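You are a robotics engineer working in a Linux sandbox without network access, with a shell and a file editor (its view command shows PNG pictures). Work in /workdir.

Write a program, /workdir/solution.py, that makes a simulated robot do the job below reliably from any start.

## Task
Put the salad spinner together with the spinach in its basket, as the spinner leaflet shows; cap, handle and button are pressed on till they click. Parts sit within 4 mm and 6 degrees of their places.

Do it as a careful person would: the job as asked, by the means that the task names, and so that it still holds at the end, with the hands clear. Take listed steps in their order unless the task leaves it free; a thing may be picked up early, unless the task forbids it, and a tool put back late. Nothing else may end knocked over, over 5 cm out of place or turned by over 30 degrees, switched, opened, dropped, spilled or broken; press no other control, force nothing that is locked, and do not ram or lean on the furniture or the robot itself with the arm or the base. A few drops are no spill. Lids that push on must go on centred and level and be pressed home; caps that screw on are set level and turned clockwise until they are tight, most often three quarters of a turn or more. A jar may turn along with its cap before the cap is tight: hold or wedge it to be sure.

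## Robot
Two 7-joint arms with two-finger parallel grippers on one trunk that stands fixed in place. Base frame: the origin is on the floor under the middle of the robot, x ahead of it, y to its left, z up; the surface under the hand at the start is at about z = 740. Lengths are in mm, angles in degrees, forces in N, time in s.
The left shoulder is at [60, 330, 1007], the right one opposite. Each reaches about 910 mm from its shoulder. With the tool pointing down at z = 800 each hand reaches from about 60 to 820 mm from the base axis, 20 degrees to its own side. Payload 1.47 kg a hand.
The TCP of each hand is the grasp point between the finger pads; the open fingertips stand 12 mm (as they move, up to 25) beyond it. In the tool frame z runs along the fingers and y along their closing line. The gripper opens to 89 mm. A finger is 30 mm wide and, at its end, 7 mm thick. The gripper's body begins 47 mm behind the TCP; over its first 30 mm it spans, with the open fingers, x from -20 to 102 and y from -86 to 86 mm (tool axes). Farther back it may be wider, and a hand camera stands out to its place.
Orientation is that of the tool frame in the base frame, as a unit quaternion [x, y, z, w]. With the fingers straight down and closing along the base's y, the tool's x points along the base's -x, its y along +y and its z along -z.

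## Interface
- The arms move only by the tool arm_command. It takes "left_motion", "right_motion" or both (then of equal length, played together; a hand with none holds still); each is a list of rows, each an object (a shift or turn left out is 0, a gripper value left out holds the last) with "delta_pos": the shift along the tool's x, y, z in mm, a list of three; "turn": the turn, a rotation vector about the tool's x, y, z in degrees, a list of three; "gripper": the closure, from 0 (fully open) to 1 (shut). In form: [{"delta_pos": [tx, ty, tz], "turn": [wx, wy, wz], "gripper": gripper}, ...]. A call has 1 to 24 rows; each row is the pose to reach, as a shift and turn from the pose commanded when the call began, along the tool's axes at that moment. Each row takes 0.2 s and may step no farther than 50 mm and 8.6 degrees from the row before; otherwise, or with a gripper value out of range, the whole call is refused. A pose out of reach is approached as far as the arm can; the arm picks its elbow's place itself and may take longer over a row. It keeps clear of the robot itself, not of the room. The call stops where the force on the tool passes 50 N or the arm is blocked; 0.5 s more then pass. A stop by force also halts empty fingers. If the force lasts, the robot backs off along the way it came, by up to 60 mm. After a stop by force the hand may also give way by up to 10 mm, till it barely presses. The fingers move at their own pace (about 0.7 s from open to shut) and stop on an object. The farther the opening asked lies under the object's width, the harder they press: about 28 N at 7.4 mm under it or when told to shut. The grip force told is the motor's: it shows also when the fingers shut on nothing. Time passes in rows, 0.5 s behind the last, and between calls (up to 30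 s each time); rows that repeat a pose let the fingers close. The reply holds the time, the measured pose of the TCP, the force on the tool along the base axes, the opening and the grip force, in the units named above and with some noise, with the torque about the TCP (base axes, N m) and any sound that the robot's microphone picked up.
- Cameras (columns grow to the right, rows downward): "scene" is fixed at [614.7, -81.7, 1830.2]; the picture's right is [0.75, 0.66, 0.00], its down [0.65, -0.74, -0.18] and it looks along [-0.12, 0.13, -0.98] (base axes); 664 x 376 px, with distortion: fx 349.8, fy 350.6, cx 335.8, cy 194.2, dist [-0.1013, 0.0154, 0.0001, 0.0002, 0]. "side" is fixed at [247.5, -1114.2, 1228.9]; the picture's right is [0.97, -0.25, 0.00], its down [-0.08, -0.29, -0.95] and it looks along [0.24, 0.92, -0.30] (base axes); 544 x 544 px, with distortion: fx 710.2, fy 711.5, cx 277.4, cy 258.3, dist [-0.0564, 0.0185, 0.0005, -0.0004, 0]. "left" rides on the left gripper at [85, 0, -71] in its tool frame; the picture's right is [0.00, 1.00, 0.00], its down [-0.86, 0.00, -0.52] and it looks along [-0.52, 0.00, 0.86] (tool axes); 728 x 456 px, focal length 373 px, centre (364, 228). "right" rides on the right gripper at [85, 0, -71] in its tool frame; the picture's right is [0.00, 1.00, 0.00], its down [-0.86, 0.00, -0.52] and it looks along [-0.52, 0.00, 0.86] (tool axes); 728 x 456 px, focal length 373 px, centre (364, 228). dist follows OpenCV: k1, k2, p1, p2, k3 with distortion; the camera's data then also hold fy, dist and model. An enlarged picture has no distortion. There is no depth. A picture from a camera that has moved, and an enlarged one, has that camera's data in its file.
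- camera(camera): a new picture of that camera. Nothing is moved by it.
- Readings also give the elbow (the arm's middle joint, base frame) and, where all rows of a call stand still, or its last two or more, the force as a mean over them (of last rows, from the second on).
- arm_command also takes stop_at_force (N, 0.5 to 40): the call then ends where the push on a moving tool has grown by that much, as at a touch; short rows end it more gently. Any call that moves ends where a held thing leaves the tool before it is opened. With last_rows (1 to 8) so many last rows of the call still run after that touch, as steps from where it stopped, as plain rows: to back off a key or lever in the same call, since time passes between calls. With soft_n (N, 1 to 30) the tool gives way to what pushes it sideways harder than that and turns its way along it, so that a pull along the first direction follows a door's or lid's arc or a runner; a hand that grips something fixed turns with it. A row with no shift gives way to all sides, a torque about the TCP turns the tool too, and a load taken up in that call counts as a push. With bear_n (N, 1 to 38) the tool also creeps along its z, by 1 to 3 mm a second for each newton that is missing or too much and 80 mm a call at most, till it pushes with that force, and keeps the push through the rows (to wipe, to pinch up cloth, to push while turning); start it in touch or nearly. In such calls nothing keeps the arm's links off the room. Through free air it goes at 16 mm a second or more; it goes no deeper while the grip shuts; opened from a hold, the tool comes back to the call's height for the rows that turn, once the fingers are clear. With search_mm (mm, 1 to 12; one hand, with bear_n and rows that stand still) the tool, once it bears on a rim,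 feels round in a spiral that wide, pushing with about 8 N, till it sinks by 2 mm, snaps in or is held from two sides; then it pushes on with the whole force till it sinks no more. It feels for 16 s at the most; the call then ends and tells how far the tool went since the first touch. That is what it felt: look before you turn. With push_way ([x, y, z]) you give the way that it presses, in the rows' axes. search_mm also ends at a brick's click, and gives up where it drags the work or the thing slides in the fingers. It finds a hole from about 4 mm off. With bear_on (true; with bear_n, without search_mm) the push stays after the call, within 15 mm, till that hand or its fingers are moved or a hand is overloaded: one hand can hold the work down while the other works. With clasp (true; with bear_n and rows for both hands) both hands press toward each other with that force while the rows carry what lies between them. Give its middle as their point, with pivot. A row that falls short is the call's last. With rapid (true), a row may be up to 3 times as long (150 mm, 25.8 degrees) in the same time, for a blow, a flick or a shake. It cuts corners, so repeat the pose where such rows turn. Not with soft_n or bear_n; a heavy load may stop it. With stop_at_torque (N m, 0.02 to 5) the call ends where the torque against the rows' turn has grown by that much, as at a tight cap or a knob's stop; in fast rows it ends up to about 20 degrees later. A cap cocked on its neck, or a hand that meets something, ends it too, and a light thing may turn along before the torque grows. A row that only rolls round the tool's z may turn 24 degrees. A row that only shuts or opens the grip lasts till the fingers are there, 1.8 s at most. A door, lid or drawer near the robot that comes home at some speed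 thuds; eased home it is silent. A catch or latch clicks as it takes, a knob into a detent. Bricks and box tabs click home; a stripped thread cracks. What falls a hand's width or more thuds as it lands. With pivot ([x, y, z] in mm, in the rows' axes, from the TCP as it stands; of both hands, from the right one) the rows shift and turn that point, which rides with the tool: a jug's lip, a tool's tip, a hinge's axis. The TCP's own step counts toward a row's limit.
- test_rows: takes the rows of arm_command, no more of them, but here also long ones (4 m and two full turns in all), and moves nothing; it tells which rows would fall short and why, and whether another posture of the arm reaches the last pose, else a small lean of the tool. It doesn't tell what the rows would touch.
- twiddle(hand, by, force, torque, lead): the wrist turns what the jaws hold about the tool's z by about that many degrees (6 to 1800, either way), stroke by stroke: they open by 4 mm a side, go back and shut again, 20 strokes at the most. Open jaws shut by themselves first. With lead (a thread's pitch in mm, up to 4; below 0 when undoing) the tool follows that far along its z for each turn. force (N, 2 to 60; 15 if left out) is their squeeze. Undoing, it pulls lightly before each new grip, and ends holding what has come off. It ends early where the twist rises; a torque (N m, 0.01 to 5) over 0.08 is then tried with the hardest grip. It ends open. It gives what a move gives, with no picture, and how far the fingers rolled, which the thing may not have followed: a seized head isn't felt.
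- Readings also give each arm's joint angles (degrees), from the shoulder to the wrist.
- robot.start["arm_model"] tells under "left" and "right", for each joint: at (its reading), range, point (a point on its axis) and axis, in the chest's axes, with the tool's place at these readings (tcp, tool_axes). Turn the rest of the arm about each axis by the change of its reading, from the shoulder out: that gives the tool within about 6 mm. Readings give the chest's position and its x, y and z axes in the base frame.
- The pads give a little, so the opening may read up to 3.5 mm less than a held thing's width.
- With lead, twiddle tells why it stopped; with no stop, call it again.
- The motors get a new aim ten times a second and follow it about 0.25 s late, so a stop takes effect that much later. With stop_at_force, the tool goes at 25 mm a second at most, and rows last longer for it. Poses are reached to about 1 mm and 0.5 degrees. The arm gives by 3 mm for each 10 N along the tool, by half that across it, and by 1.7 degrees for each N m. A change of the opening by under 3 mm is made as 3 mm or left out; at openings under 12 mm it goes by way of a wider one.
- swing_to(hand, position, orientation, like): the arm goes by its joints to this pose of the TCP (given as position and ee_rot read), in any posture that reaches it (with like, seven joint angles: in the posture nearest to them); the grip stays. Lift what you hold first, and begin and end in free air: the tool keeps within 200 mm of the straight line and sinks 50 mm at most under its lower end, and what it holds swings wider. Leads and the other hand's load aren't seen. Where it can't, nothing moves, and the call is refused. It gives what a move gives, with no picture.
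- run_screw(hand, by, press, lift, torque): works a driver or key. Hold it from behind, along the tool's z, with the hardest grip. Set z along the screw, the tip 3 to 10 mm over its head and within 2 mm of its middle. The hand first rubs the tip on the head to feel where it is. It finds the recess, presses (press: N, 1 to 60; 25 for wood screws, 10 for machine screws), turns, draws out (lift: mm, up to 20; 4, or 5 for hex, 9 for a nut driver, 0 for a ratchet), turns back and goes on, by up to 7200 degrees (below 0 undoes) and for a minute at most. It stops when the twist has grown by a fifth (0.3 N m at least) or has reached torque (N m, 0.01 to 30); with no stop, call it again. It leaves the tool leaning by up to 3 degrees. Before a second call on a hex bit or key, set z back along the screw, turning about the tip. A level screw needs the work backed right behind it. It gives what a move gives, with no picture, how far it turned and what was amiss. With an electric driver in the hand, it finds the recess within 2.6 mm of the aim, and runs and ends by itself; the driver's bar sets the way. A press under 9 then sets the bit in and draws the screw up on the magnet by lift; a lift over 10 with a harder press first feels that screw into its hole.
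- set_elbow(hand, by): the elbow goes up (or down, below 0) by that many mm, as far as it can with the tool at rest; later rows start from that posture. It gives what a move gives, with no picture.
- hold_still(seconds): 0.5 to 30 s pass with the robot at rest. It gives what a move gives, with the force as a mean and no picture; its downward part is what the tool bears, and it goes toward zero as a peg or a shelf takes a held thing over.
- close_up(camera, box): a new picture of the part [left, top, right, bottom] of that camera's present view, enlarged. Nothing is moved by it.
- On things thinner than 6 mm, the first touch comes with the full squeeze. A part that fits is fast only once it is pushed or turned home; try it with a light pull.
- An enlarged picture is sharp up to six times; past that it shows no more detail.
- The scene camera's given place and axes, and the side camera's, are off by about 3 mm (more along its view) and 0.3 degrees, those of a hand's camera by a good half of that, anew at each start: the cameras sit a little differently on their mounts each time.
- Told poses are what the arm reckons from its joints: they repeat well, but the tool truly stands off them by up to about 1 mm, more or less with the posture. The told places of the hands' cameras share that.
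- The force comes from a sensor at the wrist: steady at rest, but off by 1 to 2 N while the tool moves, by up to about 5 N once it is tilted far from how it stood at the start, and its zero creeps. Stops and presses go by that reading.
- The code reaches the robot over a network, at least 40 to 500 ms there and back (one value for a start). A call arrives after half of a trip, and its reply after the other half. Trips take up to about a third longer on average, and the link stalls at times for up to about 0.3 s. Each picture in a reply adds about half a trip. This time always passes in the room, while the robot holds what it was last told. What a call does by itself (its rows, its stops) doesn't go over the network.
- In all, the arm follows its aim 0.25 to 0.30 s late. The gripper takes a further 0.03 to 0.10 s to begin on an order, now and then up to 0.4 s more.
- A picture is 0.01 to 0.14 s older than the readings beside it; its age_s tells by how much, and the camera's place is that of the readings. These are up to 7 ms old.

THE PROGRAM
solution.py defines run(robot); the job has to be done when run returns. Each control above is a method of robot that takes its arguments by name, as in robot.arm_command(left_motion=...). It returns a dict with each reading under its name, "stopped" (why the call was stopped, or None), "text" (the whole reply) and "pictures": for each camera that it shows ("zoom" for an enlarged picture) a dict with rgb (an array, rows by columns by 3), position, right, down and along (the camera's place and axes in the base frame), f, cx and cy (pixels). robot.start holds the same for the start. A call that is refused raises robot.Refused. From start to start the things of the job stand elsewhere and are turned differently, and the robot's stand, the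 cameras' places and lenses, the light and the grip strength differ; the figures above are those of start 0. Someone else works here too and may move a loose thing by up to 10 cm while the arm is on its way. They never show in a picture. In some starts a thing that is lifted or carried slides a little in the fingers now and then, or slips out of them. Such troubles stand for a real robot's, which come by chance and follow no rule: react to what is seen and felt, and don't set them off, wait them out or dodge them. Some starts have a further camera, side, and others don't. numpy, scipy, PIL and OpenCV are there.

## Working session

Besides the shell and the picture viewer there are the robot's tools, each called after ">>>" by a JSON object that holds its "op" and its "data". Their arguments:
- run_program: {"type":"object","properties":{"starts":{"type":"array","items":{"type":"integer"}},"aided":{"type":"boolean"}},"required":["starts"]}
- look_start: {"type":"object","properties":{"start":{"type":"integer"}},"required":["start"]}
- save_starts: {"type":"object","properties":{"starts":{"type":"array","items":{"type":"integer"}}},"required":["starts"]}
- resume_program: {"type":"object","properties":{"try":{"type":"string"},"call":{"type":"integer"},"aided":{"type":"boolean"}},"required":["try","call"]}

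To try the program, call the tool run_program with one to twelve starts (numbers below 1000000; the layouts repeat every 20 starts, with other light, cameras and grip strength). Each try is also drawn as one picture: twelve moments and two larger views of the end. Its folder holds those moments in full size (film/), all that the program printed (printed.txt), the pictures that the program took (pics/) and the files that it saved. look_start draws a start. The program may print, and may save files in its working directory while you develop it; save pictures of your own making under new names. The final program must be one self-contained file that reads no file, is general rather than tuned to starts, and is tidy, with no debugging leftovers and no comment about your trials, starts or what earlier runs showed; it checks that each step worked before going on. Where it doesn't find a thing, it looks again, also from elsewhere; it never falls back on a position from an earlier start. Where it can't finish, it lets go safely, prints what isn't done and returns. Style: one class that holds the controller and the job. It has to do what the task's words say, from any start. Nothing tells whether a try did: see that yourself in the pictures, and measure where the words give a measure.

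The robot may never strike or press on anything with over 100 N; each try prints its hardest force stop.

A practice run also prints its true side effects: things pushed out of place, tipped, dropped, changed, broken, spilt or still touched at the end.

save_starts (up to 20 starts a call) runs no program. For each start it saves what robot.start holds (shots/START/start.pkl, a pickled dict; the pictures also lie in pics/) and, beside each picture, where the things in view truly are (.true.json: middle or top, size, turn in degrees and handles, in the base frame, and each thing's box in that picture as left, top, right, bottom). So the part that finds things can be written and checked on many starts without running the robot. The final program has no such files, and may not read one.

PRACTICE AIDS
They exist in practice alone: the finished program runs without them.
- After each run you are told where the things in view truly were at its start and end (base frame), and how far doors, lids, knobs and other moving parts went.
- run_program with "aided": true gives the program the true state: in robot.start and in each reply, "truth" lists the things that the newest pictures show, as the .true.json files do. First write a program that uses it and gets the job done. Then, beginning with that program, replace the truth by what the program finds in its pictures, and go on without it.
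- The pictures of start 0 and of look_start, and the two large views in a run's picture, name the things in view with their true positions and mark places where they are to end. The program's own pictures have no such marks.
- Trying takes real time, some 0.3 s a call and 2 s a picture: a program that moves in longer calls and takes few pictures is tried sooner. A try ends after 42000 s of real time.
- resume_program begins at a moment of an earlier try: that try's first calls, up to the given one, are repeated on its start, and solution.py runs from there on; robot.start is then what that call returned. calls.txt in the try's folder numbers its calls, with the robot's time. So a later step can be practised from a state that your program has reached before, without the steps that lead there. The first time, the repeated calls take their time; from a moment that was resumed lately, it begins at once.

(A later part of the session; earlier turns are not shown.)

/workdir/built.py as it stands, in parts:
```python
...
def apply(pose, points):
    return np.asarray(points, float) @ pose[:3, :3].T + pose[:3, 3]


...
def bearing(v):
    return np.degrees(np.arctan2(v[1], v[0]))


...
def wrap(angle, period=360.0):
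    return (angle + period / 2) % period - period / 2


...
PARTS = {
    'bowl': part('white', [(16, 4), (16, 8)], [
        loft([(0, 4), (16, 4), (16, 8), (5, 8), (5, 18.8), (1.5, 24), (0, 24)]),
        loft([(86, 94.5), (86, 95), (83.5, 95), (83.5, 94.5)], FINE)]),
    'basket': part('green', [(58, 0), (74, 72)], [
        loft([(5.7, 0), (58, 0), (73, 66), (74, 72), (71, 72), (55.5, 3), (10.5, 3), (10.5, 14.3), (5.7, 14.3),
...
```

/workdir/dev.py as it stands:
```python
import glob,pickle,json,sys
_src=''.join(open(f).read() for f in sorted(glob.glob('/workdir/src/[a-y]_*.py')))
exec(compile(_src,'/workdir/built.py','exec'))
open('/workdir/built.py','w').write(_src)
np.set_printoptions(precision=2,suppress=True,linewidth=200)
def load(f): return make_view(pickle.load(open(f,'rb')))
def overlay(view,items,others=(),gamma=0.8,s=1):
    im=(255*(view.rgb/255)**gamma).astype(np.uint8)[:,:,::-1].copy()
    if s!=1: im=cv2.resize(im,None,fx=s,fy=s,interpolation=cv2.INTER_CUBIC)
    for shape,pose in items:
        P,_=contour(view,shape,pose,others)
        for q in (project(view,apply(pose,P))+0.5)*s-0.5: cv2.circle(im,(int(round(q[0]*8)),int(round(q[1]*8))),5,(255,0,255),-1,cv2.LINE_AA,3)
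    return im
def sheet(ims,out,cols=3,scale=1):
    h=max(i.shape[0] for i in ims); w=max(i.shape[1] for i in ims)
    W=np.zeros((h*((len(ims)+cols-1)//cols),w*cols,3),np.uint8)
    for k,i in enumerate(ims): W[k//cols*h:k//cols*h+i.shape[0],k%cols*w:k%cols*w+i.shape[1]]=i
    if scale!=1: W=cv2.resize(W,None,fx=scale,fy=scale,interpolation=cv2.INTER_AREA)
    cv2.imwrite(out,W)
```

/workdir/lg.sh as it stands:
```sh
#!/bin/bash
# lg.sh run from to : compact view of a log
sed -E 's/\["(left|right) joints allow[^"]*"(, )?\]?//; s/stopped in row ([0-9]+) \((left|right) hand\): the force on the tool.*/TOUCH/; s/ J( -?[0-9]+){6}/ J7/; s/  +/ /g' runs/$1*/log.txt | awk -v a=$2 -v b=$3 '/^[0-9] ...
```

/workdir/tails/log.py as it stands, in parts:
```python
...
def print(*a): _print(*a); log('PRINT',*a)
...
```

```bash
cd /workdir
for s in 3 1 4; do echo "== $s"; n=$(grep -n "slipped" runs/023_start$s/log.txt | cut -d: -f1); for k in $n; do sed -n "$((k-9)),$((k+4))p" runs/023_start$s/log.txt | sed -E 's/ J( -?[0-9]+){7}//; s/  +/ /g' | grep -v SPOTS | cut -c1-210; echo ..; done; done
```

```text
== 3
27 50s l take/travel/feel 2 [652.6 257.4 856.1] yaw 165 lean 0 F [ 0.1 -0.2 -0.2] o 30.1 0.0 
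 MEASURE inspect take basket #20 score 0.67 z 744.0 err [ 1.5 0.8 -0. ] yaw 0.0 lean 0.3/0 true [651.0, 256.0, 780.0]
29 52s l take 2 [652.6 256.4 852.2] yaw 165 lean 0 F [ 0. 0.1 -0.2] o 30.1 0.1 
30 58s l take/feel 24 [652.4 256.5 793.2] yaw 165 lean 0 F [ 0. -0.1 -0.4] o 30.1 0.1 
31 61s l take/feel 8 [652.8 256.6 773.3] yaw 165 lean 0 F [ 0.1 -0.1 0.2] o 30.1 0.0 
32 62s l take/grasp/set_fingers 1 [652.7 256.6 773.4] yaw 165 lean 0 F [0.1 0. 0.3] o 20.8 27.8 
33 64s l take/rise 3 [652.8 256.1 792.2] yaw 165 lean 0 F [ 0.2 -0.1 -0.6] o 20.8 27.7 
34 67s l put/travel 5 [651.9 255.7 882.6] yaw 165 lean 0 F [ 0.1 -0.1 -0.8] o 20.8 27.5 
35 69s l put/travel 7 [623.3 26.6 882.3] yaw 166 lean 0 F [ 0.3 0.2 -0.1] o 0.0 23.0 ['stopped in row 7 (left hand): the held thing left the tool; the commanded pose is now the measured one']
PRINT Trying again: the basket has slipped out of the fingers.
36 70s l gauge_base/look_at/travel 2 [623.6 26.5 910.1] yaw 165 lean 0 F [-0.1 0. 0. ] o 0.0 22.9 
37 72s l gauge_base/look_at/travel 4 [ 623.4 23.9 1004. ] yaw 150 lean 21 F [ 0.4 0. -0.4] o 0.0 22.9 
38 74s l gauge_base/look_at/travel/set_fingers 1 [ 623.5 24.1 1004.4] yaw 150 lean 21 F [ 0.2 0.2 -0.2] o 88.7 0.0 
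 MEASURE inspect gauge_base bowl #21 score 0.34 z 739.9 err [ 0.8 0.1 -0.6] yaw 0.0 lean 0.0/0 true [621.0, 24.0, 788.0]
..
== 1
188 339s r take/travel/set_fingers 1 [ 693.9 -366.5 892. ] yaw 127 lean 0 F [-0.4 0.2 0.2] o 32.8 0.1 
189 344s r take/travel/feel 19 [ 694.3 -367.5 800.3] yaw 127 lean 0 F [-0.2 0. 0.1] o 32.8 0.1 
 MEASURE inspect take gear #58 score 0.71 z 744.1 err [ 0.4 -0.3 0.1] yaw 0.4 lean 0.2/0 true [693.0, -368.0, 752.0]
191 346s r take 2 [ 693.7 -368.3 795.5] yaw 128 lean 0 F [-0.2 0.2 0.3] o 32.8 0.0 
192 348s r take/feel 8 [ 693.3 -368.2 776.6] yaw 127 lean 0 F [-0.4 -0.2 0.6] o 32.8 0.1 
193 350s r take/grasp/set_fingers 1 [ 693.5 -368.4 776.9] yaw 127 lean 0 F [-0.6 0.3 1. ] o 23.1 27.7 
194 351s r take/rise 3 [ 692.5 -368.7 797. ] yaw 127 lean 0 F [-0.7 -0.1 0.1] o 23.1 27.8 
195 353s r put/travel 6 [ 692.1 -368.3 912.4] yaw 127 lean 0 F [-0.9 0. 0.1] o 23.1 27.7 
196 356s r put/travel 13 [574.1 -56.1 913.3] yaw 152 lean 1 F [-0.6 0. 0.1] o 0.0 22.8 ['heard: thud, thud', 'stopped in row 10 (right hand): the held thing left the tool; the commanded pose is now the measured
PRINT Trying again: the gear has slipped out of the fingers.
197 358s r gauge_base/look_at/travel 2 [573.6 -56.4 939.3] yaw 152 lean 1 F [-0.6 0.2 0.1] o 0.0 22.6 ['heard: thud']
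198 360s r gauge_base/look_at/travel 5 [ 581.5 30.6 1036. ] yaw 180 lean 21 F [-0.8 0.6 -0.1] o 0.0 22.7 
199 361s r gauge_base/look_at/travel/set_fingers 1 [ 581.4 30.3 1036.4] yaw 180 lean 21 F [-0.4 0.3 0.3] o 88.8 0.1 
 MEASURE inspect gauge_base disc #59 score 0.28 z 814.2 err [-0.1 -0.3 0.7] yaw -2.3 lean 0.0/0 true [580.0, 28.0, 835.0]
..
== 4
27 46s l take/travel/set_fingers 1 [694.6 192.4 865.2] yaw 165 lean 0 F [-0.6 0.2 0. ] o 29.9 0.0 
28 47s l take/travel/feel 2 [694. 192.3 855.3] yaw 165 lean 0 F [-0.2 0.6 0.3] o 29.9 0.2 
 MEASURE inspect take basket #21 score 0.67 z 743.9 err [-0.6 -0.6 -0.1] yaw 0.0 lean 0.1/0 true [695.0, 193.0, 780.0]
30 49s l take 1 [694.4 192.2 852.5] yaw 165 lean 0 F [-0.6 0.4 0.1] o 29.9 0.1 
31 54s l take/feel 24 [694.5 192.5 792.7] yaw 165 lean 0 F [-0.3 0.2 0.3] o 29.9 0.0 
32 57s l take/feel 8 [694.9 191.9 772.9] yaw 165 lean 0 F [-0.7 0.4 0. ] o 29.9 0.0 
33 58s l take/grasp/set_fingers 1 [695. 191.8 773.3] yaw 165 lean 0 F [-0.8 0.2 0.4] o 21.8 27.8 
34 60s l take/rise 3 [694.7 191.8 793.4] yaw 165 lean 0 F [-0.8 -0.1 -1.1] o 21.8 27.4 
35 62s l put/travel 5 [694.1 192. 882.4] yaw 165 lean 0 F [-0.6 0.3 0.3] o 0.0 22.7 ['stopped in row 5 (left hand): the held thing left the tool; the commanded pose is now the measured one']
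PRINT Trying again: the basket has slipped out of the fingers.
36 63s l gauge_base/look_at/travel 2 [693.9 192.4 909.2] yaw 165 lean 0 F [-0.4 0.5 -0.2] o 0.0 22.6 
37 65s l gauge_base/look_at/travel 9 [ 643.4 -24.2 1005.5] yaw 150 lean 21 F [ 0.1 -0.2 -0.1] o 0.0 22.5 
38 67s l gauge_base/look_at/travel/set_fingers 1 [ 643.2 -24.2 1005.2] yaw 150 lean 21 F [-0.2 -0.2 0. ] o 88.7 0.1 
 MEASURE inspect gauge_base bowl #22 score 0.70 z 739.8 err [-0. 0.1 -0.7] yaw 0.0 lean 0.1/0 true [642.0, -23.0, 788.0]
..
252 445s r take/travel/set_fingers 1 [ 627.3 -365.8 895.8] yaw 60 lean 0 F [0.1 0. 0.2] o 27.5 0.1 
253 450s r take/travel/feel 20 [ 627.7 -364.6 798.8] yaw 60 lean 0 F [ 0. -0.1 0.7] o 27.5 0.1 
 MEASURE inspect take cap #74 score 0.88 z 742.8 err [-0. 1.9 -0.7] yaw 0.0 lean 0.1/0 true [628.0, -367.0, 751.0]
255 451s r take 2 [ 627.9 -364.5 794. ] yaw 60 lean 0 F [0.4 0. 0.2] o 27.5 0.0 
256 454s r take/feel 8 [ 628.6 -366. 775.8] yaw 60 lean 0 F [ 0.8 -0.4 0.2] o 27.5 0.0 
257 455s r take/grasp/set_fingers 1 [ 628.3 -365.7 775.5] yaw 60 lean 0 F [0.1 0.1 0.2] o 18.7 27.8 
258 456s r take/rise 3 [ 627.6 -365.6 794.7] yaw 60 lean 0 F [ 0.2 -0.1 0.4] o 18.7 27.7 
259 459s r put/travel 7 [ 627.3 -365.2 916.3] yaw 60 lean 0 F [ 0.4 -0.3 0.2] o 18.7 27.2 
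260 461s r put/travel 11 [642.6 -70.7 918.2] yaw 88 lean 0 F [ 0.5 -0.3 0.3] o 0.0 22.5 ['heard: thud, thud, thud', 'stopped in row 10 (right hand): the held thing left the tool; the commanded pose is now the m
PRINT Trying again: the cap has slipped out of the fingers.
261 463s r gauge_base/look_at/travel 2 [642.1 -71.3 942.7] yaw 88 lean 0 F [ 0.1 -0.3 0.2] o 0.0 22.3 
262 465s r gauge_base/look_at/travel 9 [633.2 -60.2 987.3] yaw 150 lean 21 F [ 0.3 -0.2 -0.7] o 0.0 22.9 
263 467s r gauge_base/look_at/travel/set_fingers 1 [633.5 -59.7 988.4] yaw 150 lean 21 F [-0.2 0. -0.1] o 88.7 0.0 
 MEASURE inspect gauge_base wheel #75 score 0.85 z 837.5 err [-1.9 0.6 -2. ] yaw -0.2 lean 0.0/0 true [645.0, -66.0, 853.0]
..
```

```bash
cd /workdir && cat > slides.py <<'E'
import sys,glob,pickle,numpy as np
from dev import *
for r in sys.argv[1:]:
  for d in sorted(glob.glob(f'runs/{r}*')):
    out=[]
    for f in sorted(glob.glob(d+'/v*.pkl')):
        v=pickle.load(open(f,'rb'))
        if v['why'][0]!='measure_hold' and not (v['why'][0]=='bowl_near'): continue
        for n,p,s in v['poses']:
            if p is None or s or p[2,3]<800: continue
            if v['why'][0]=='bowl_near' and n!='spinach': continue
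            c=apply(p,PARTS[n].height/2*Z); T=[t for t in v['truth'] if t['name'].endswith(n)]
            if not T: continue
            t=min(T,key=lambda t:np.linalg.norm(t['centre']-c)); e=t['centre']-c
            out.append('%s %.0f,%.0f,%.0f t%s%s'%(n[:4],*e,t['tilt'],' y%.0f'%wrap(t['yaw']-bearing(p[:3,0]),PARTS[n].period) if PARTS[n].period else ''))
    print(d[5:],' | '.join(out))
E
python3 slides.py 019 020 023
```

```text
019_start0 bask 0,-1,-0 t0 | spin -0,0,1 t1 | spin 2,-1,-0 t0 | spin -0,-1,0 t0 | disc -1,-1,-0 t0 y-0 | lid -0,1,-1 t0 y-0 | gear -1,1,-1 t0 y0 | whee 0,-0,0 t0 y0 | cap -1,1,0 t0 | hand 1,-1,-1 t9
019_start3 bask -2,-1,1 t0 | spin -1,-0,-0 t1 | spin 0,-1,0 t0 | spin -2,0,-0 t0 | disc -0,0,-0 t0 y-1 | lid -1,2,-2 t1 y-3 | gear -0,0,1 t0 y0 | whee -0,2,1 t0 y-0 | cap -0,2,2 t0 | hand -0,-1,0 t0
020_start0 bask 0,-1,1 t0 | spin -1,2,1 t0 | spin 1,0,-0 t1 | spin 1,-0,1 t1 | disc 0,-1,1 t0 y1 | lid -0,-1,-0 t0 y-0 | gear -1,2,1 t0 y0 | whee -1,0,1 t0 y1 | cap -1,0,1 t0 | hand 1,-0,0 t7 | hand -0,0,1 t1 | butt -0,-0,2 t0 | butt 1,1,1 t3 | butt 0,0,1 t5 | butt 1,4,2 t29
020_start3 bask -1,-1,-0 t0
023_start0 bask -1,-2,1 t0 | spin -1,0,0 t0 | spin 1,-2,-0 t0 | spin 1,-1,1 t0 | disc 0,-2,0 t0 y0 | lid -2,1,-1 t0 y-1 | gear 1,1,0 t0 y0 | whee -0,1,0 t0 y0 | cap -1,0,1 t0 | hand 0,-0,-1 t8 | hand -1,-1,1 t0 | butt 0,0,-0 t1
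023_start1 bask -0,-1,-0 t0 | spin 0,0,-0 t0 | spin 1,0,-0 t0 | spin 0,-0,0 t1 | disc 1,-0,-9 t1 y0 | lid -0,0,1 t0 y-1
023_start3 
023_start4 bask 1,0,0 t0 | spin 0,-1,-0 t1 | spin 1,1,0 t0 | spin -1,1,0 t0 | disc -0,0,-1 t0 y1 | lid 0,0,0 t0 y-0 | gear 1,1,1 t0 y1 | whee 0,0,0 t0 y0 | cap 0,3,0 t1 | hand -0,0,2 t0 | butt 2,-1,1 t0
```

```bash
cd /workdir && python3 rv.py 3 0.6 023_start3:21 22 023_start4:22 23 75 023_start1:59 && ./lg.sh 023_start4 258 300 170 | grep -v SPOTS | cut -c1-170
```

```text
258 456s r take/rise 3 [ 627.6 -365.6 794.7] yaw 60 lean 0 F [ 0.2 -0.1 0.4] o 18.7 27.7 J7 104 
259 459s r put/travel 7 [ 627.3 -365.2 916.3] yaw 60 lean 0 F [ 0.4 -0.3 0.2] o 18.7 27.2 J7 108 
260 461s r put/travel 11 [642.6 -70.7 918.2] yaw 88 lean 0 F [ 0.5 -0.3 0.3] o 0.0 22.5 J7 110 ['heard: thud, thud, thud', 'stopped in row 10 (right hand): the held thing
PRINT Trying again: the cap has slipped out of the fingers.
261 463s r gauge_base/look_at/travel 2 [642.1 -71.3 942.7] yaw 88 lean 0 F [ 0.1 -0.3 0.2] o 0.0 22.3 J7 111 
262 465s r gauge_base/look_at/travel 9 [633.2 -60.2 987.3] yaw 150 lean 21 F [ 0.3 -0.2 -0.7] o 0.0 22.9 J7 67 
263 467s r gauge_base/look_at/travel/set_fingers 1 [633.5 -59.7 988.4] yaw 150 lean 21 F [-0.2 0. -0.1] o 88.7 0.0 J7 67 
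 MEASURE inspect gauge_base wheel #75 score 0.85 z 837.5 err [-1.9 0.6 -2. ] yaw -0.2 lean 0.0/0 true [645.0, -66.0, 853.0]
265 469s r confirm/look_at/travel 1 [634.2 -66.9 996.7] yaw 150 lean 16 F [0.4 0. 0.5] o 88.4 0.1 J7 62 
 MEASURE inspect confirm cap #76 score 0.15 z 885.3 err [135.2 324.7 141.8] yaw 0.0 lean 0.7/0 true [510.0, -395.0, 751.0]
NOTDONE False cap z 885.5 err [132.1 324.6 142. ] yaw 0.0 lean 0.3/0 true [510.0, -395.0, 751.0]
267 471s r find/look_at/travel 3 [ 610.3 -52.1 1038.6] yaw 150 lean 31 F [ 0.4 -0.3 0.3] o 88.4 0.1 J7 76 
 MEASURE identify search cap #78 score 0.92 z 742.6 err [-0.5 -0.5 -0.9] yaw 0.0 lean 0.0/0 true [510.0, -395.0, 751.0]
 MEASURE identify search cap #78 score 0.81 z 753.3 err [1.3 3.1 2.2] yaw 0.0 lean 90.8/0 true [510.0, -395.0, 751.0]
270 477s r take/travel 12 [ 510.3 -395.3 896.6] yaw -135 lean 0 F [ 0.2 -0.4 0.6] o 88.7 0.0 J7 -54 
271 478s r take/travel/set_fingers 1 [ 510.7 -395. 896.7] yaw -135 lean 0 F [ 0. -0.1 0.2] o 27.5 0.0 J7 -54 
272 483s r take/travel/feel 20 [ 509.2 -395.9 797. ] yaw -135 lean 0 F [ 0.2 -0.1 0.1] o 27.5 0.0 J7 -61 
 MEASURE inspect take cap #79 score 0.81 z 742.5 err [-1.5 -0.5 -1. ] yaw 0.0 lean 0.3/0 true [510.0, -395.0, 751.0]
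274 485s r take 1 [ 508.8 -395. 794.3] yaw -135 lean 0 F [-0.1 0.2 0.6] o 27.5 0.0 J7 -62 
275 487s r take/feel 8 [ 508.4 -396.4 775.6] yaw -135 lean 0 F [-0.7 -1.1 2.1] o 27.5 0.1 J7 -63 
276 488s r take/grasp/set_fingers 1 [ 508.1 -395.6 775.9] yaw -135 lean 1 F [-1.4 0.5 4.1] o 18.7 28.1 J7 -63 
277 490s r take/rise 3 [ 509. -395.6 795.1] yaw -135 lean 0 F [0.2 0. 0. ] o 18.7 27.1 J7 -62 
278 492s r put/travel 7 [ 508.6 -396.2 917.5] yaw -135 lean 0 F [-0.2 0.1 0. ] o 18.7 27.6 J7 -54 
279 495s r put/travel 9 [ 633.5 -114. 927.5] yaw -102 lean 0 F [0.5 0.1 0.9] o 18.7 28.1 J7 -61 
 MEASURE measure_hold put cap #80 score 0.96 z 894.7 err [-0.4 -1.5 0.2] yaw 0.0 lean 0.6/1 true [634.0, -111.0, 902.0]
 MEASURE sight_seat run wheel #81 score 0.68 z 839.0 err [-1. -0.2 -0.5] yaw -0.2 lean 0.0/0 true [645.0, -66.0, 853.0]
 SEAT cap #81 True z 839.0 err [-1. -0.2 -0.5] yaw -0.2 lean 0.0/0 true [645.0, -66.0, 853.0]
282 498s r put 4 [643.4 -68.2 923.9] yaw -102 lean 1 F [ 0.3 -0.4 0.2] o 18.7 27.9 J7 -57 
283 499s r put 2 [644.7 -67.1 918.8] yaw -102 lean 1 F [0.1 0. 0.5] o 18.7 28.1 J7 -57 
284 504s r put/insert/feel 19 [643.9 -67.4 886. ] yaw -102 lean 0 F [ 0.2 -0.2 1.2] o 18.7 27.8 J7 -57 ['TOUCH']
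285 505s r put/let_go/set_fingers 1 [643.9 -67.5 886. ] yaw -102 lean 0 F [ 0.2 -0.1 0.7] o 27.5 0.0 J7 -57 
286 506s r put/let_go/rise 4 [643.5 -67.7 915.8] yaw -102 lean 0 F [-0.3 0. 0.3] o 27.5 0.0 J7 -57 
287 508s r confirm/look_at/travel 4 [639.5 -74.6 964.9] yaw -120 lean 16 F [-0.1 0. 0.8] o 27.5 0.1 J7 -48 
288 510s r confirm/look_at/travel/set_fingers 1 [639.4 -74.4 964.3] yaw -120 lean 16 F [-0.2 -0.1 0.4] o 88.7 0.0 J7 -48 
 MEASURE inspect confirm cap #82 score 0.93 z 853.1 err [-1. 0.5 -1.4] yaw 0.0 lean 0.1/0 true [645.0, -66.0, 862.0]
DONE True cap z 854.0 err [-1. 0.5 -0.5] yaw 0.0 lean 0.0/0 true [645.0, -66.0, 862.0]
290 512s r press/travel 3 [643.7 -65. 913.6] yaw -120 lean 0 F [ 0. -0.2 -0.1] o 88.7 0.0 J7 -40 
291 514s r press/travel/set_fingers 1 [643.6 -65.1 913.5] yaw -120 lean 1 F [ 0. -0.1 0.1] o 0.0 19.1 J7 -40 
292 515s r press 3 [644.2 -65.8 904.9] yaw -120 lean 0 F [ 0.5 -0.2 0.5] o 0.0 18.4 J7 -40 
293 517s r press/feel 9 [644.6 -65.4 893.2] yaw -120 lean 0 F [ 0.2 -0.4 1.3] o 0.0 21.9 J7 -40 ['TOUCH']
294 520s r press/bear 8 [644.9 -65.4 893.1] yaw -120 lean 0 F [-0.6 -0.7 3.7] o 0.0 21.7 J7 -40 bear_n=4 
295 522s r press/bear 8 [644.9 -65.4 893. ] yaw -120 lean 0 F [-1. -1.2 8.2] o 0.0 21.7 J7 -40 bear_n=8 
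296 525s r press/bear 8 [644.5 -65.7 892.8] yaw -120 lean 1 F [ 1. -0.3 12.5] o 0.0 22.0 J7 -40 bear_n=14 
297 527s r press/bear 8 [644.9 -65.8 892.7] yaw -120 lean 1 F [-1. -0.9 19.4] o 0.0 22.3 J7 -40 bear_n=20 
298 530s r press/bear 8 [644.1 -65.9 891.6] yaw -120 lean 1 F [ 0.4 -0.2 25.4] o 0.0 22.4 J7 -40 bear_n=26 ['heard: snap']
299 532s r press/bear 8 [644. -65.8 891.7] yaw -120 lean 1 F [ 1.4 -0.2 20.3] o 0.0 22.5 J7 -40 bear_n=20 
300 534s r press/bear 8 [644. -65.8 891.8] yaw -120 lean 1 F [ 2.4 0.7 13.5] o 0.0 22.2 J7 -40 bear_n=14 
```

View /workdir/v.png

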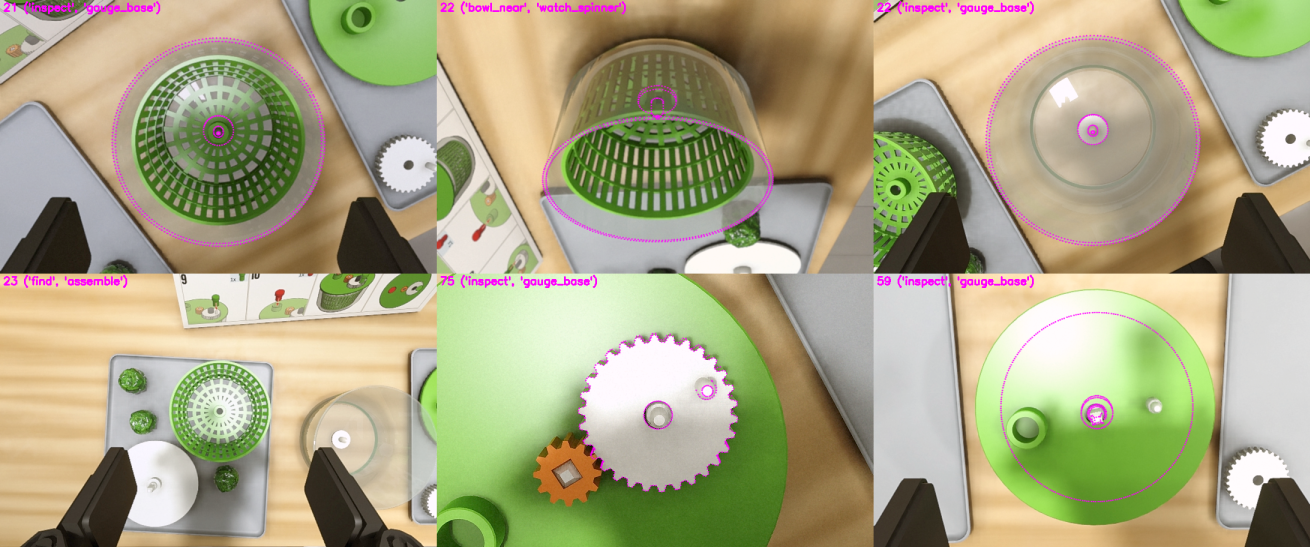

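```bash
cd /workdir && n=$(grep -n "MEASURE inspect take disc" runs/023_start1/log.txt | cut -d: -f1); sed -n "$((n+1)),$((n+26))p" runs/023_start1/log.txt | sed -E 's/ J( -?[0-9]+){7}//; s/  +/ /g' | cut -c1-200; echo; ./lg.sh 023_start0 325 372 200 | grep -v SPOTS
```

```text
140 252s l take 1 [511.9 351. 822.4] yaw -90 lean 0 F [ 0.1 -0.3 0.1] o 17.2 0.2 
141 255s l take/feel 12 [512.4 351.6 794.1] yaw -90 lean 0 F [ 0.1 -0.2 0. ] o 17.2 0.2 
142 257s l take/grasp/set_fingers 1 [512.3 351.5 794.2] yaw -90 lean 0 F [-0.3 -0.3 0.6] o 8.0 27.6 
143 258s l take/rise 3 [511.8 351.5 814.4] yaw -90 lean 0 F [ 0.2 -0.5 -0.4] o 8.0 27.8 
144 260s l put/travel 5 [512. 351.6 903.3] yaw -90 lean 0 F [ 0.2 -0.2 -0.8] o 8.0 27.9 
145 263s l put/travel 10 [580.9 27. 902.1] yaw -90 lean 1 F [ 0.4 -0.1 -0.7] o 8.0 28.1 
 MEASURE measure_hold put disc #46 score 0.28 z 852.1 err [0.4 0.9 9.6] yaw -0.1 lean 0.6/1 true [582.0, 27.0, 864.0]
 MEASURE measure_hold put disc #46 score 0.76 z 843.0 err [-0.7 -0. 0.5] yaw -12.0 lean 0.8/1 true [582.0, 27.0, 864.0]
 MEASURE bowl_near watch_spinner bowl #47 score 0.70 z 740.2 err [ 2. 1.4 -0.3] yaw 0.0 lean 0.0/0 true [579.0, 27.0, 788.0]
148 266s l put 2 [579.8 26.3 898.9] yaw -78 lean 0 F [ 0. -0.2 -0.5] o 8.0 27.8 
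149 267s l put 2 [579. 27.6 894. ] yaw -78 lean 0 F [ 0.1 -0.3 -0.3] o 8.0 27.4 
150 271s l put/insert/feel 14 [579.3 27.5 874.1] yaw -78 lean 0 F [ 0.2 -0.3 0.4] o 8.0 28.0 ['TOUCH']
151 272s l put/let_go/set_fingers 1 [579.3 27.5 874. ] yaw -78 lean 0 F [-0.1 -0.4 0.1] o 17.2 0.1 
152 274s l put/let_go/rise 4 [579.3 27.2 904.3] yaw -78 lean 0 F [ 0.1 -0.4 0.2] o 17.2 0.0 
153 276s l confirm/look_at/travel 10 [ 590. 32.9 1022.4] yaw -150 lean 16 F [-0.1 -0.3 0.2] o 17.2 0.0 
154 278s l confirm/look_at/travel/set_fingers 1 [ 590.3 33.9 1022. ] yaw -150 lean 16 F [-0.1 -0.4 0.2] o 88.8 0.1 
 MEASURE inspect confirm disc #48 score 0.67 z 813.4 err [-0.5 -0.5 -0.1] yaw -10.9 lean 0.3/0 true [580.0, 28.0, 835.0]
DONE True disc z 814.0 err [-0.4 -0.4 0.5] yaw -10.9 lean 0.0/0 true [580.0, 28.0, 835.0]
156 282s l hand_for/park/travel 10 [ 579.6 290.4 1037.5] yaw -90 lean 24 F [-0.2 -0.2 -0.2] o 88.8 0.1 
157 285s r gauge_base/look_at/travel 10 [ 579.3 26.5 1035.8] yaw 150 lean 21 F [-0.4 0.4 0.4] o 88.8 0.0 
 MEASURE inspect gauge_base disc #49 score 0.77 z 814.1 err [0.7 0.4 0.6] yaw -1.4 lean 0.3/0 true [580.0, 28.0, 835.0]
159 289s r find/look_at/travel 6 [ 620.8 -176.7 1040. ] yaw 150 lean 31 F [-0.3 0.6 0.3] o 88.8 0.1 
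 SPOTS search lid #50 40 0.74@651,-197 
 SPOTS identify lid #51 10 0.80@651,-197 
 MEASURE identify search lid #51 score 0.82 z 745.1 err [0.2 0. 1.6] yaw 0.0 lean 0.0/0 true [651.0, -198.0, 760.0]
 SPOTS review gear #50 5 0.44@693,-369 

325 575s r press/bear 8 [584.1 27.5 913.1] yaw -90 lean 1 F [ 0.8 1.2 14.8] o 0.0 21.9 J7 -52 bear_n=14 
326 577s r press/bear 8 [584.2 27.2 913.2] yaw -90 lean 1 F [0.6 0.9 7.9] o 0.0 21.9 J7 -52 bear_n=8 
327 579s r press/bear 8 [584.1 27. 913.3] yaw -90 lean 1 F [0.6 1. 3.2] o 0.0 21.2 J7 -52 bear_n=4 
328 582s r press/bear 8 [582.6 27.2 913.3] yaw -90 lean 0 F [-0.1 -0.1 0.7] o 0.0 21.2 J7 -52 bear_n=1 
329 583s r press/rise 3 [583.5 27.6 939.4] yaw -90 lean 0 F [-0.1 0. 0. ] o 0.0 21.9 J7 -53 
330 586s r gauge_base/look_at/travel 9 [ 585.7 94.8 1066.5] yaw -150 lean 21 F [-0.4 0.4 0.4] o 0.0 21.4 J7 12 
331 588s r gauge_base/look_at/travel/set_fingers 1 [ 585.6 94.9 1066.7] yaw -150 lean 21 F [-0.1 0.4 0.5] o 88.8 0.0 J7 12 
 MEASURE inspect gauge_base lid #84 score 0.85 z 829.9 err [-0. -0.3 0.4] yaw -0.2 lean 0.0/0 true [584.0, 94.0, 846.0]
333 592s r find/look_at/travel 13 [ 422.2 -321.6 1037.6] yaw -180 lean 31 F [0.6 0.4 0.1] o 88.8 0.0 J7 14 
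 MEASURE identify search button #86 score 0.92 z 742.7 err [-0.1 0.4 -1.3] yaw 0.0 lean 0.0/0 true [461.0, -322.0, 759.0]
 MEASURE identify search button #86 score 0.23 z 752.7 err [-1.8 -6. -2.9] yaw 0.0 lean 76.7/0 true [461.0, -322.0, 759.0]
336 596s r take/travel 9 [ 465. -314.5 922.8] yaw -120 lean 12 F [-0.2 -0.1 0.5] o 88.8 0.2 J7 -57 
337 598s r take/travel/set_fingers 1 [ 464.9 -314.5 922.9] yaw -120 lean 12 F [-0.2 0.1 0.6] o 34.6 0.0 J7 -56 
338 604s r take/travel/feel 23 [ 465.7 -315.9 812.2] yaw -120 lean 12 F [-0.3 0.2 0.4] o 34.6 0.1 J7 -82 
 MEASURE inspect take button #87 score 0.84 z 743.3 err [-0.2 -0.7 -0.7] yaw 0.0 lean 0.1/0 true [461.0, -322.0, 759.0]
340 605s r take 1 [ 464.1 -315.7 808.2] yaw -120 lean 12 F [0. 0.3 0.1] o 34.6 0.1 J7 -84 
341 607s r take/feel 7 [ 464.9 -315.5 791.9] yaw -120 lean 12 F [-0.2 0.1 0.5] o 34.6 0.0 J7 -92 
342 608s r take/grasp/set_fingers 1 [ 465.1 -315.6 792. ] yaw -120 lean 12 F [0. 0.2 0.5] o 25.1 28.0 J7 -93 
343 610s r take/rise 3 [ 464.7 -315.6 811.8] yaw -120 lean 12 F [-0.1 0. 0.1] o 25.1 28.1 J7 -84 
344 612s r put/travel 8 [ 464.8 -315.7 956.8] yaw -120 lean 12 F [-0.2 0.1 0. ] o 25.1 27.8 J7 -54 
345 616s r put/travel 13 [551. 109.2 956.5] yaw -135 lean 13 F [ 0.7 -0.4 0.4] o 25.1 28.1 J7 -15 
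346 618s r put/travel/feel 7 [549.9 109.4 925. ] yaw -135 lean 13 F [ 0. -0.1 -0.1] o 25.1 27.6 J7 -16 
 MEASURE measure_hold put button #88 score 0.80 z 876.2 err [ 0.1 -0.1 0.2] yaw 0.0 lean 0.6/1 true [544.0, 104.0, 891.0]
 MEASURE sight_seat run lid #89 score 0.70 z 828.9 err [ 0.2 -0.6 -0.6] yaw -0.2 lean 0.0/0 true [584.0, 94.0, 846.0]
 SEAT button #89 True z 829.0 err [ 0.2 -0.6 -0.5] yaw -0.2 lean 0.0/0 true [584.0, 94.0, 846.0]
349 620s r put 5 [590.1 149. 921.9] yaw -135 lean 12 F [0.1 0.3 0. ] o 25.1 27.7 J7 -14 
350 622s r put 2 [589.4 150.3 916.7] yaw -135 lean 12 F [ 0. -0.2 0.3] o 25.1 28.3 J7 -14 
351 626s r put/insert/feel 19 [589.8 149.2 889. ] yaw -135 lean 12 F [-0.3 0.3 0.8] o 25.1 27.7 J7 -14 ['TOUCH']
352 628s r put/insert/bear 8 [590.5 150. 888.9] yaw -135 lean 13 F [-0.3 0.1 6.8] o 25.1 28.1 J7 -14 bear_n=7 
353 631s r put/insert/bear 8 [589.8 148.7 889.1] yaw -135 lean 12 F [0. 0.5 0.7] o 25.1 27.8 J7 -14 bear_n=1 
354 632s r put/let_go/set_fingers 1 [589.8 148.7 889. ] yaw -135 lean 12 F [0. 0.2 0.2] o 34.6 0.1 J7 -14 
355 633s r put/let_go/rise 4 [590.2 148.6 919.8] yaw -135 lean 12 F [-0.1 0.2 -0.1] o 34.6 0.0 J7 -14 
356 634s r confirm/look_at/travel 1 [589.9 148.4 932.8] yaw -135 lean 12 F [0.2 0.4 0.3] o 34.6 0.1 J7 -13 
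357 636s r confirm/look_at/travel 3 [576.6 139.4 963.6] yaw -150 lean 17 F [0. 0.4 0.3] o 34.6 0.0 J7 3 
358 637s r confirm/look_at/travel/set_fingers 1 [576.5 138.9 963.7] yaw -150 lean 16 F [0. 0.4 0.2] o 88.8 0.0 J7 3 
 MEASURE inspect confirm button #90 score 0.90 z 839.7 err [-0.8 -0.6 -1.3] yaw 0.0 lean 0.5/0 true [585.0, 144.0, 856.0]
DONE True button z 837.0 err [-0.6 -0.6 -4. ] yaw 0.0 lean 0.0/0 true [585.0, 144.0, 856.0]
360 639s r press/travel 3 [581.6 143.6 918.5] yaw -150 lean 0 F [0. 0.4 0.4] o 88.8 0.0 J7 9 
361 641s r press/travel/set_fingers 1 [582.7 142.7 918.3] yaw -150 lean 0 F [0. 0.2 0.1] o 0.0 23.3 J7 9 
362 642s r press/travel/feel 2 [584.7 143.4 912.5] yaw -150 lean 0 F [-0.2 0.2 0.3] o 0.0 22.6 J7 9 
363 644s r press 4 [585.5 143.9 903. ] yaw -150 lean 0 F [-0.1 0.1 0.1] o 0.0 22.6 J7 8 
364 646s r press/feel 9 [584.7 145. 895.6] yaw -150 lean 0 F [-0.2 0.2 0.4] o 0.0 22.2 J7 10 ['TOUCH']
PRINT Trying again: the button is not felt where it was seen.
365 647s r gauge_base/look_at/travel 2 [584.1 143.9 914.3] yaw -150 lean 0 F [0. 0.4 0. ] o 0.0 22.7 J7 10 ['right hand out of reach, approached as far as the arm can: row 2 (row 2: the arm is stretch
366 648s r gauge_base/look_at/travel 1 [582.1 141.8 920.6] yaw -150 lean 0 F [ 0.1 0.4 -0.2] o 0.0 22.2 J7 11 ['right hand out of reach, approached as far as the arm can: row 1 (row 1: the arm is stre
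367 650s r gauge_base/look_at/travel 5 [ 585.8 95.2 1068.4] yaw -150 lean 21 F [-0.1 0.3 0. ] o 0.0 23.3 J7 11 
368 653s r gauge_base/look_at/travel/set_fingers 1 [ 586. 95.2 1068.4] yaw -150 lean 21 F [0.1 0.2 0.2] o 88.8 0.0 J7 11 
 MEASURE inspect gauge_base lid #91 score 0.86 z 830.2 err [0.4 0.2 0.7] yaw 0.7 lean 0.0/0 true [584.0, 94.0, 846.0]
370 656s r confirm/look_at/travel 4 [576.6 139.1 960.3] yaw -150 lean 16 F [-0.1 0.5 -0.1] o 88.8 0.1 J7 14 
 MEASURE inspect confirm button #92 score 0.91 z 840.2 err [-0.3 -0.1 -0.8] yaw 0.0 lean 0.6/0 true [585.0, 144.0, 856.0]
DONE True button z 837.0 err [-0.2 -0.1 -4. ] yaw 0.0 lean 0.0/0 true [585.0, 144.0, 856.0]
372 659s r press/travel 3 [583.4 141.9 918.2] yaw -150 lean 0 F [ 0.1 0. -0.4] o 88.8 0.1 J7 9 
```

```bash
cd /workdir && ./lg.sh 023_start4 301 400 150 | grep -vE "SPOTS|look_at|identify|set_fingers|take/" | sed -E 's/ J7 -?[0-9]+//; s/ o [0-9.]+ [0-9.]+//; s/lean ([0-9]+) F/l\1/' | cut -c1-130; grep -m3 "out of reach" runs/023_start0/log.txt | sed -E 's/.*J (.*)/\1/' | cut -c1-260;  grep -E "^44[0-9] " runs/023_start0/log.txt | tail -2 | cut -c1-330
```

```text
301 537s r press/bear 8 [644.1 -65.8 891.9] yaw -120 l0 [0.4 0.2 8.2] bear_n=8 
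302 539s r press/bear 8 [643.8 -65.8 891.9] yaw -120 l0 [ 0.5 -0.3 4.9] bear_n=4 
303 542s r press/bear 8 [643. -66.2 892.2] yaw -120 l0 [-0.1 -0.3 0.7] bear_n=1 
304 543s r press/rise 3 [642.8 -66.3 917. ] yaw -120 l0 [ 0.1 -0.2 0.2] 
 MEASURE inspect gauge_base wheel #83 score 0.83 z 837.2 err [-1.2 -0. -2.3] yaw -0.1 lean 0.1/0 true [644.0, -66.0, 853.0]
 MEASURE inspect take handle #86 score 0.83 z 750.9 err [-0.2 2.3 -1.7] yaw 0.0 lean 82.4/82 true [535.0, -272.0, 755.0]
315 563s r take 2 [ 532.6 -284.4 802.8] yaw 81 l1 [-0.3 -0.5 0.6] 
319 571s r put/travel 7 [ 531.7 -284.2 920.5] yaw 81 l1 [ 0. -0.4 0.2] 
320 576s r put/travel 15 [629.3 -65.6 932.5] yaw 123 l83 [ 0.2 -1. 0.1] 
321 577s r put/travel/feel 1 [629.3 -63.8 928.7] yaw 123 l83 [ 0.1 -0.8 0.1] 
 MEASURE measure_hold put handle #87 score 0.81 z 893.4 err [ 0. 0.3 -1.6] yaw 0.0 lean 0.2/0 true [640.0, -81.0, 913.0]
 MEASURE sight_seat run wheel #88 score 0.62 z 839.0 err [-0.7 0.8 -0.5] yaw -0.1 lean 0.0/0 true [644.0, -66.0, 853.0]
 SEAT handle #88 True z 839.0 err [-0.7 0.8 -0.5] yaw -0.1 lean 0.0/0 true [644.0, -66.0, 853.0]
324 580s r put 1 [633.7 -69.7 925.6] yaw 123 l83 [ 0.1 -0.6 0. ] 
325 581s r put 2 [633.3 -68.4 920.7] yaw 123 l83 [-0.2 -0.3 -0.1] 
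326 586s r put/insert/feel 20 [634.4 -70. 887.5] yaw 123 l83 [-0.4 -0.4 0.7] ['TOUCH']
328 589s r put/let_go/rise 4 [634.3 -70.2 918. ] yaw 123 l83 [ 0. -0.6 0.3] 
 MEASURE inspect confirm handle #89 score 0.80 z 853.7 err [-1.2 0.3 -0.3] yaw 0.0 lean 0.3/0 true [646.0, -86.0, 872.0]
DONE True handle z 853.0 err [-1.2 0.3 -1. ] yaw 0.0 lean 0.0/0 true [646.0, -86.0, 872.0]
333 596s r press/travel 3 [644.7 -85.3 933.3] yaw 150 l0 [ 0.2 -0.1 0.8] 
335 600s r press 3 [644.3 -85.7 925.3] yaw 150 l0 [ 0. -0.4 0.6] 
336 602s r press/feel 10 [645.2 -85.7 914. ] yaw 150 l0 [ 0.1 -0.6 1.4] ['TOUCH']
337 604s r press/bear 8 [645.4 -85.4 913.9] yaw 150 l0 [-0.5 -0.8 3.9] bear_n=4 
338 607s r press/bear 8 [645.6 -85.5 913.8] yaw 150 l0 [-0.4 -0.9 6.4] bear_n=8 
339 609s r press/bear 8 [645.4 -85.5 913.6] yaw 150 l1 [-0.5 -0.9 14. ] bear_n=14 
340 612s r press/bear 8 [645.4 -85.3 913.5] yaw 150 l1 [-0.7 -1.2 19.6] bear_n=20 
341 614s r press/bear 8 [645. -86.2 912.3] yaw 150 l1 [ 1.7 -0.4 25.3] bear_n=26 ['heard: snap']
342 617s r press/bear 8 [644.9 -86.3 912.4] yaw 150 l1 [ 1.7 0.1 20.2] bear_n=20 
343 619s r press/bear 8 [644.9 -86.2 912.5] yaw 150 l0 [ 0.4 0. 15. ] bear_n=14 
344 622s r press/bear 8 [644.5 -86.3 912.6] yaw 150 l0 [1.1 0.4 8. ] bear_n=8 
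345 624s r press/bear 8 [644.3 -86.4 912.7] yaw 150 l0 [1. 0. 4.3] bear_n=4 
346 626s r press/bear 8 [644. -87.1 912.9] yaw 150 l1 [ 0. -0.3 0.5] bear_n=1 
347 628s r press/rise 3 [642.6 -86.7 938.1] yaw 150 l1 [ 0. -0.5 0.3] 
 MEASURE inspect gauge_base lid #90 score 0.85 z 829.6 err [-1.8 1. 0.1] yaw -0.4 lean 0.1/0 true [642.0, -24.0, 846.0]
 MEASURE inspect take button #93 score 0.84 z 743.1 err [-1.3 1. -1. ] yaw 0.0 lean 0.3/0 true [584.0, -405.0, 759.0]
358 648s r take 1 [ 582.7 -404. 809.2] yaw 135 l0 [ 0.1 -0.1 0.8] 
362 656s r put/travel 8 [ 583.2 -403.8 953.5] yaw 135 l0 [0.3 0. 0.2] 
363 659s r put/travel 14 [601.2 61.2 952.1] yaw 138 l0 [ 0.5 -0.1 0.8] 
364 661s r put/travel/feel 6 [601.4 59.9 922.9] yaw 138 l0 [ 0.2 -0.4 0.5] 
 MEASURE measure_hold put button #94 score 0.82 z 877.1 err [-1.7 1. -0.9] yaw 0.0 lean 0.3/0 true [603.0, 59.0, 893.0]
 MEASURE sight_seat run lid #95 score 0.68 z 828.9 err [-1.3 0.4 -0.6] yaw -0.4 lean 0.0/0 true [642.0, -24.0, 846.0]
 SEAT button #95 True z 829.0 err [-1.3 0.4 -0.5] yaw -0.4 lean 0.0/0 true [642.0, -24.0, 846.0]
367 664s r put 5 [638.1 25.9 920.4] yaw 138 l0 [0.2 0.2 0.4] 
368 666s r put 2 [638.5 26.3 914.6] yaw 138 l0 [-0.2 -0.1 0.6] 
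369 670s r put/insert/feel 19 [638.9 26.4 885.5] yaw 138 l1 [-0.1 -0.1 1.1] ['TOUCH']
370 672s r put/insert/bear 8 [639.5 26.9 885.8] yaw 138 l1 [-0.6 -0.3 6.6] bear_n=7 
371 675s r put/insert/bear 8 [638.3 26.5 886.5] yaw 138 l1 [ 0.2 -0.1 0.8] bear_n=1 
372 692s r put/insert/bear 8 [638.6 26.8 885.6] yaw 139 l1 [-0.7 -2.5 6.9] bear_n=7 search_mm=4 ['the right tool went since th
373 694s r put/insert/bear 8 [637.8 26.6 885.9] yaw 138 l1 [ 0. -2. 0.8] bear_n=1 
375 697s r put/let_go/rise 4 [637.9 26.7 916.3] yaw 138 l1 [ 0. -0.1 0.2] 
 MEASURE inspect confirm button #96 score 0.90 z 839.6 err [-1. 0.8 -1.4] yaw 0.0 lean 0.3/0 true [639.0, 26.0, 856.0]
DONE True button z 837.0 err [-0.9 0.8 -4. ] yaw 0.0 lean 0.0/0 true [639.0, 26.0, 856.0]
380 705s r press/travel 3 [638. 27.2 919.8] yaw 180 l0 [-0.2 -0.2 0.2] 
382 708s r press/travel/feel 2 [638.4 26.7 911.2] yaw 180 l0 [-0.1 -0.3 0.6] 
383 709s r press 3 [637.9 27. 902.4] yaw 180 l0 [ 0. 0. -0.1] 
384 711s r press/feel 9 [638. 27.4 894.9] yaw 180 l0 [0.3 0. 1. ] ['TOUCH']
385 714s r press/bear 8 [638.5 27.3 894.8] yaw 180 l0 [-0.4 -0.4 4.6] bear_n=4 
386 716s r press/bear 8 [638.7 27.2 894.9] yaw -180 l0 [-0.7 -0.5 8.2] bear_n=8 
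387 718s r press/bear 8 [638.6 27.5 894.8] yaw -180 l0 [-0.5 -1.2 14.3] bear_n=14 
388 721s r press/bear 8 [638.7 27.4 894.7] yaw -180 l0 [ 0.1 -0.1 19.2] bear_n=20 
389 723s r press/bear 8 [638.4 27.3 894.5] yaw -180 l1 [ 0.4 -0.1 25.8] bear_n=26 
390 726s r press/bear 8 [638.6 26.9 893.4] yaw -180 l1 [-0.2 0.1 31.8] bear_n=32 ['heard: snap']
391 728s r press/bear 8 [638.4 27. 893.5] yaw -180 l1 [ 0.6 0.2 26.6] bear_n=26 
392 730s r press/bear 8 [638.3 27. 893.6] yaw -180 l1 [ 2.4 0.9 19.5] bear_n=20 
393 733s r press/bear 8 [638.6 27. 893.6] yaw -180 l0 [ 0.1 0. 15.3] bear_n=14 
394 735s r press/bear 8 [638.2 26.9 893.6] yaw -180 l0 [1.4 0.3 7.3] bear_n=8 
395 738s r press/bear 8 [637.7 26.4 893.7] yaw -180 l1 [0.9 0.9 3.7] bear_n=4 
396 740s r press/bear 8 [636.5 26.7 894.3] yaw -180 l1 [ 0.1 -0.2 0.7] bear_n=1 
397 742s r press/rise 3 [637.4 26.8 919.7] yaw -180 l1 [ 0.2 -0.2 0.7] 
PRINT The salad spinner is together.
398 743s r withdraw/park/travel 1 [636.9 26.5 930.6] yaw -180 l1 [-0.1 0. 0.2] 
399 746s r withdraw/park/travel 13 [ 641.3 -285.8 1038.1] yaw 90 l24 [-0.2 -0.1 0.6] 
cpu 30.68953785 calls 400
44 66 -8 24 7 90 10 ['right hand out of reach, approached as far as the arm can: row 2 (row 2: the arm is stretched; short by 17.0 mm and 0.0 degrees)']
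43 62 -5 28 4 89 11 ['right hand out of reach, approached as far as the arm can: row 1 (row 1: the arm is stretched; short by 9.0 mm and 0.0 degrees)']
46 68 -22 20 20 93 9 ['right hand out of reach, approached as far as the arm can: row 1 (row 1: the arm is stretched; short by 5.0 mm and 0.0 degrees)']
448 764s r park/travel/unwind 12 [596.   57.4 969.4] yaw 162 lean 5 F [0.  0.2 0.1] o 0.0 19.9 J 34 74 2 -2 3 111 54 ['right hand out of reach, approached as far as the arm can: row 1 (row 1: joint 4 at its end (1 is at the shoulder); short by 30.0 mm and 3.0 degrees)']
449 765s r withdraw/park/travel 10 [596.6  55.1 970.4] yaw 161 lean 5 F [0.1 0.1 0. ] o 0.0 20.3 J 34 74 2 -3 3 111 54 ['right hand out of reach, approached as far as the arm can: row 1 (row 1: joint 4 at its end (1 is at the shoulder); short by 24.0 mm and 7.0 degrees)']
```

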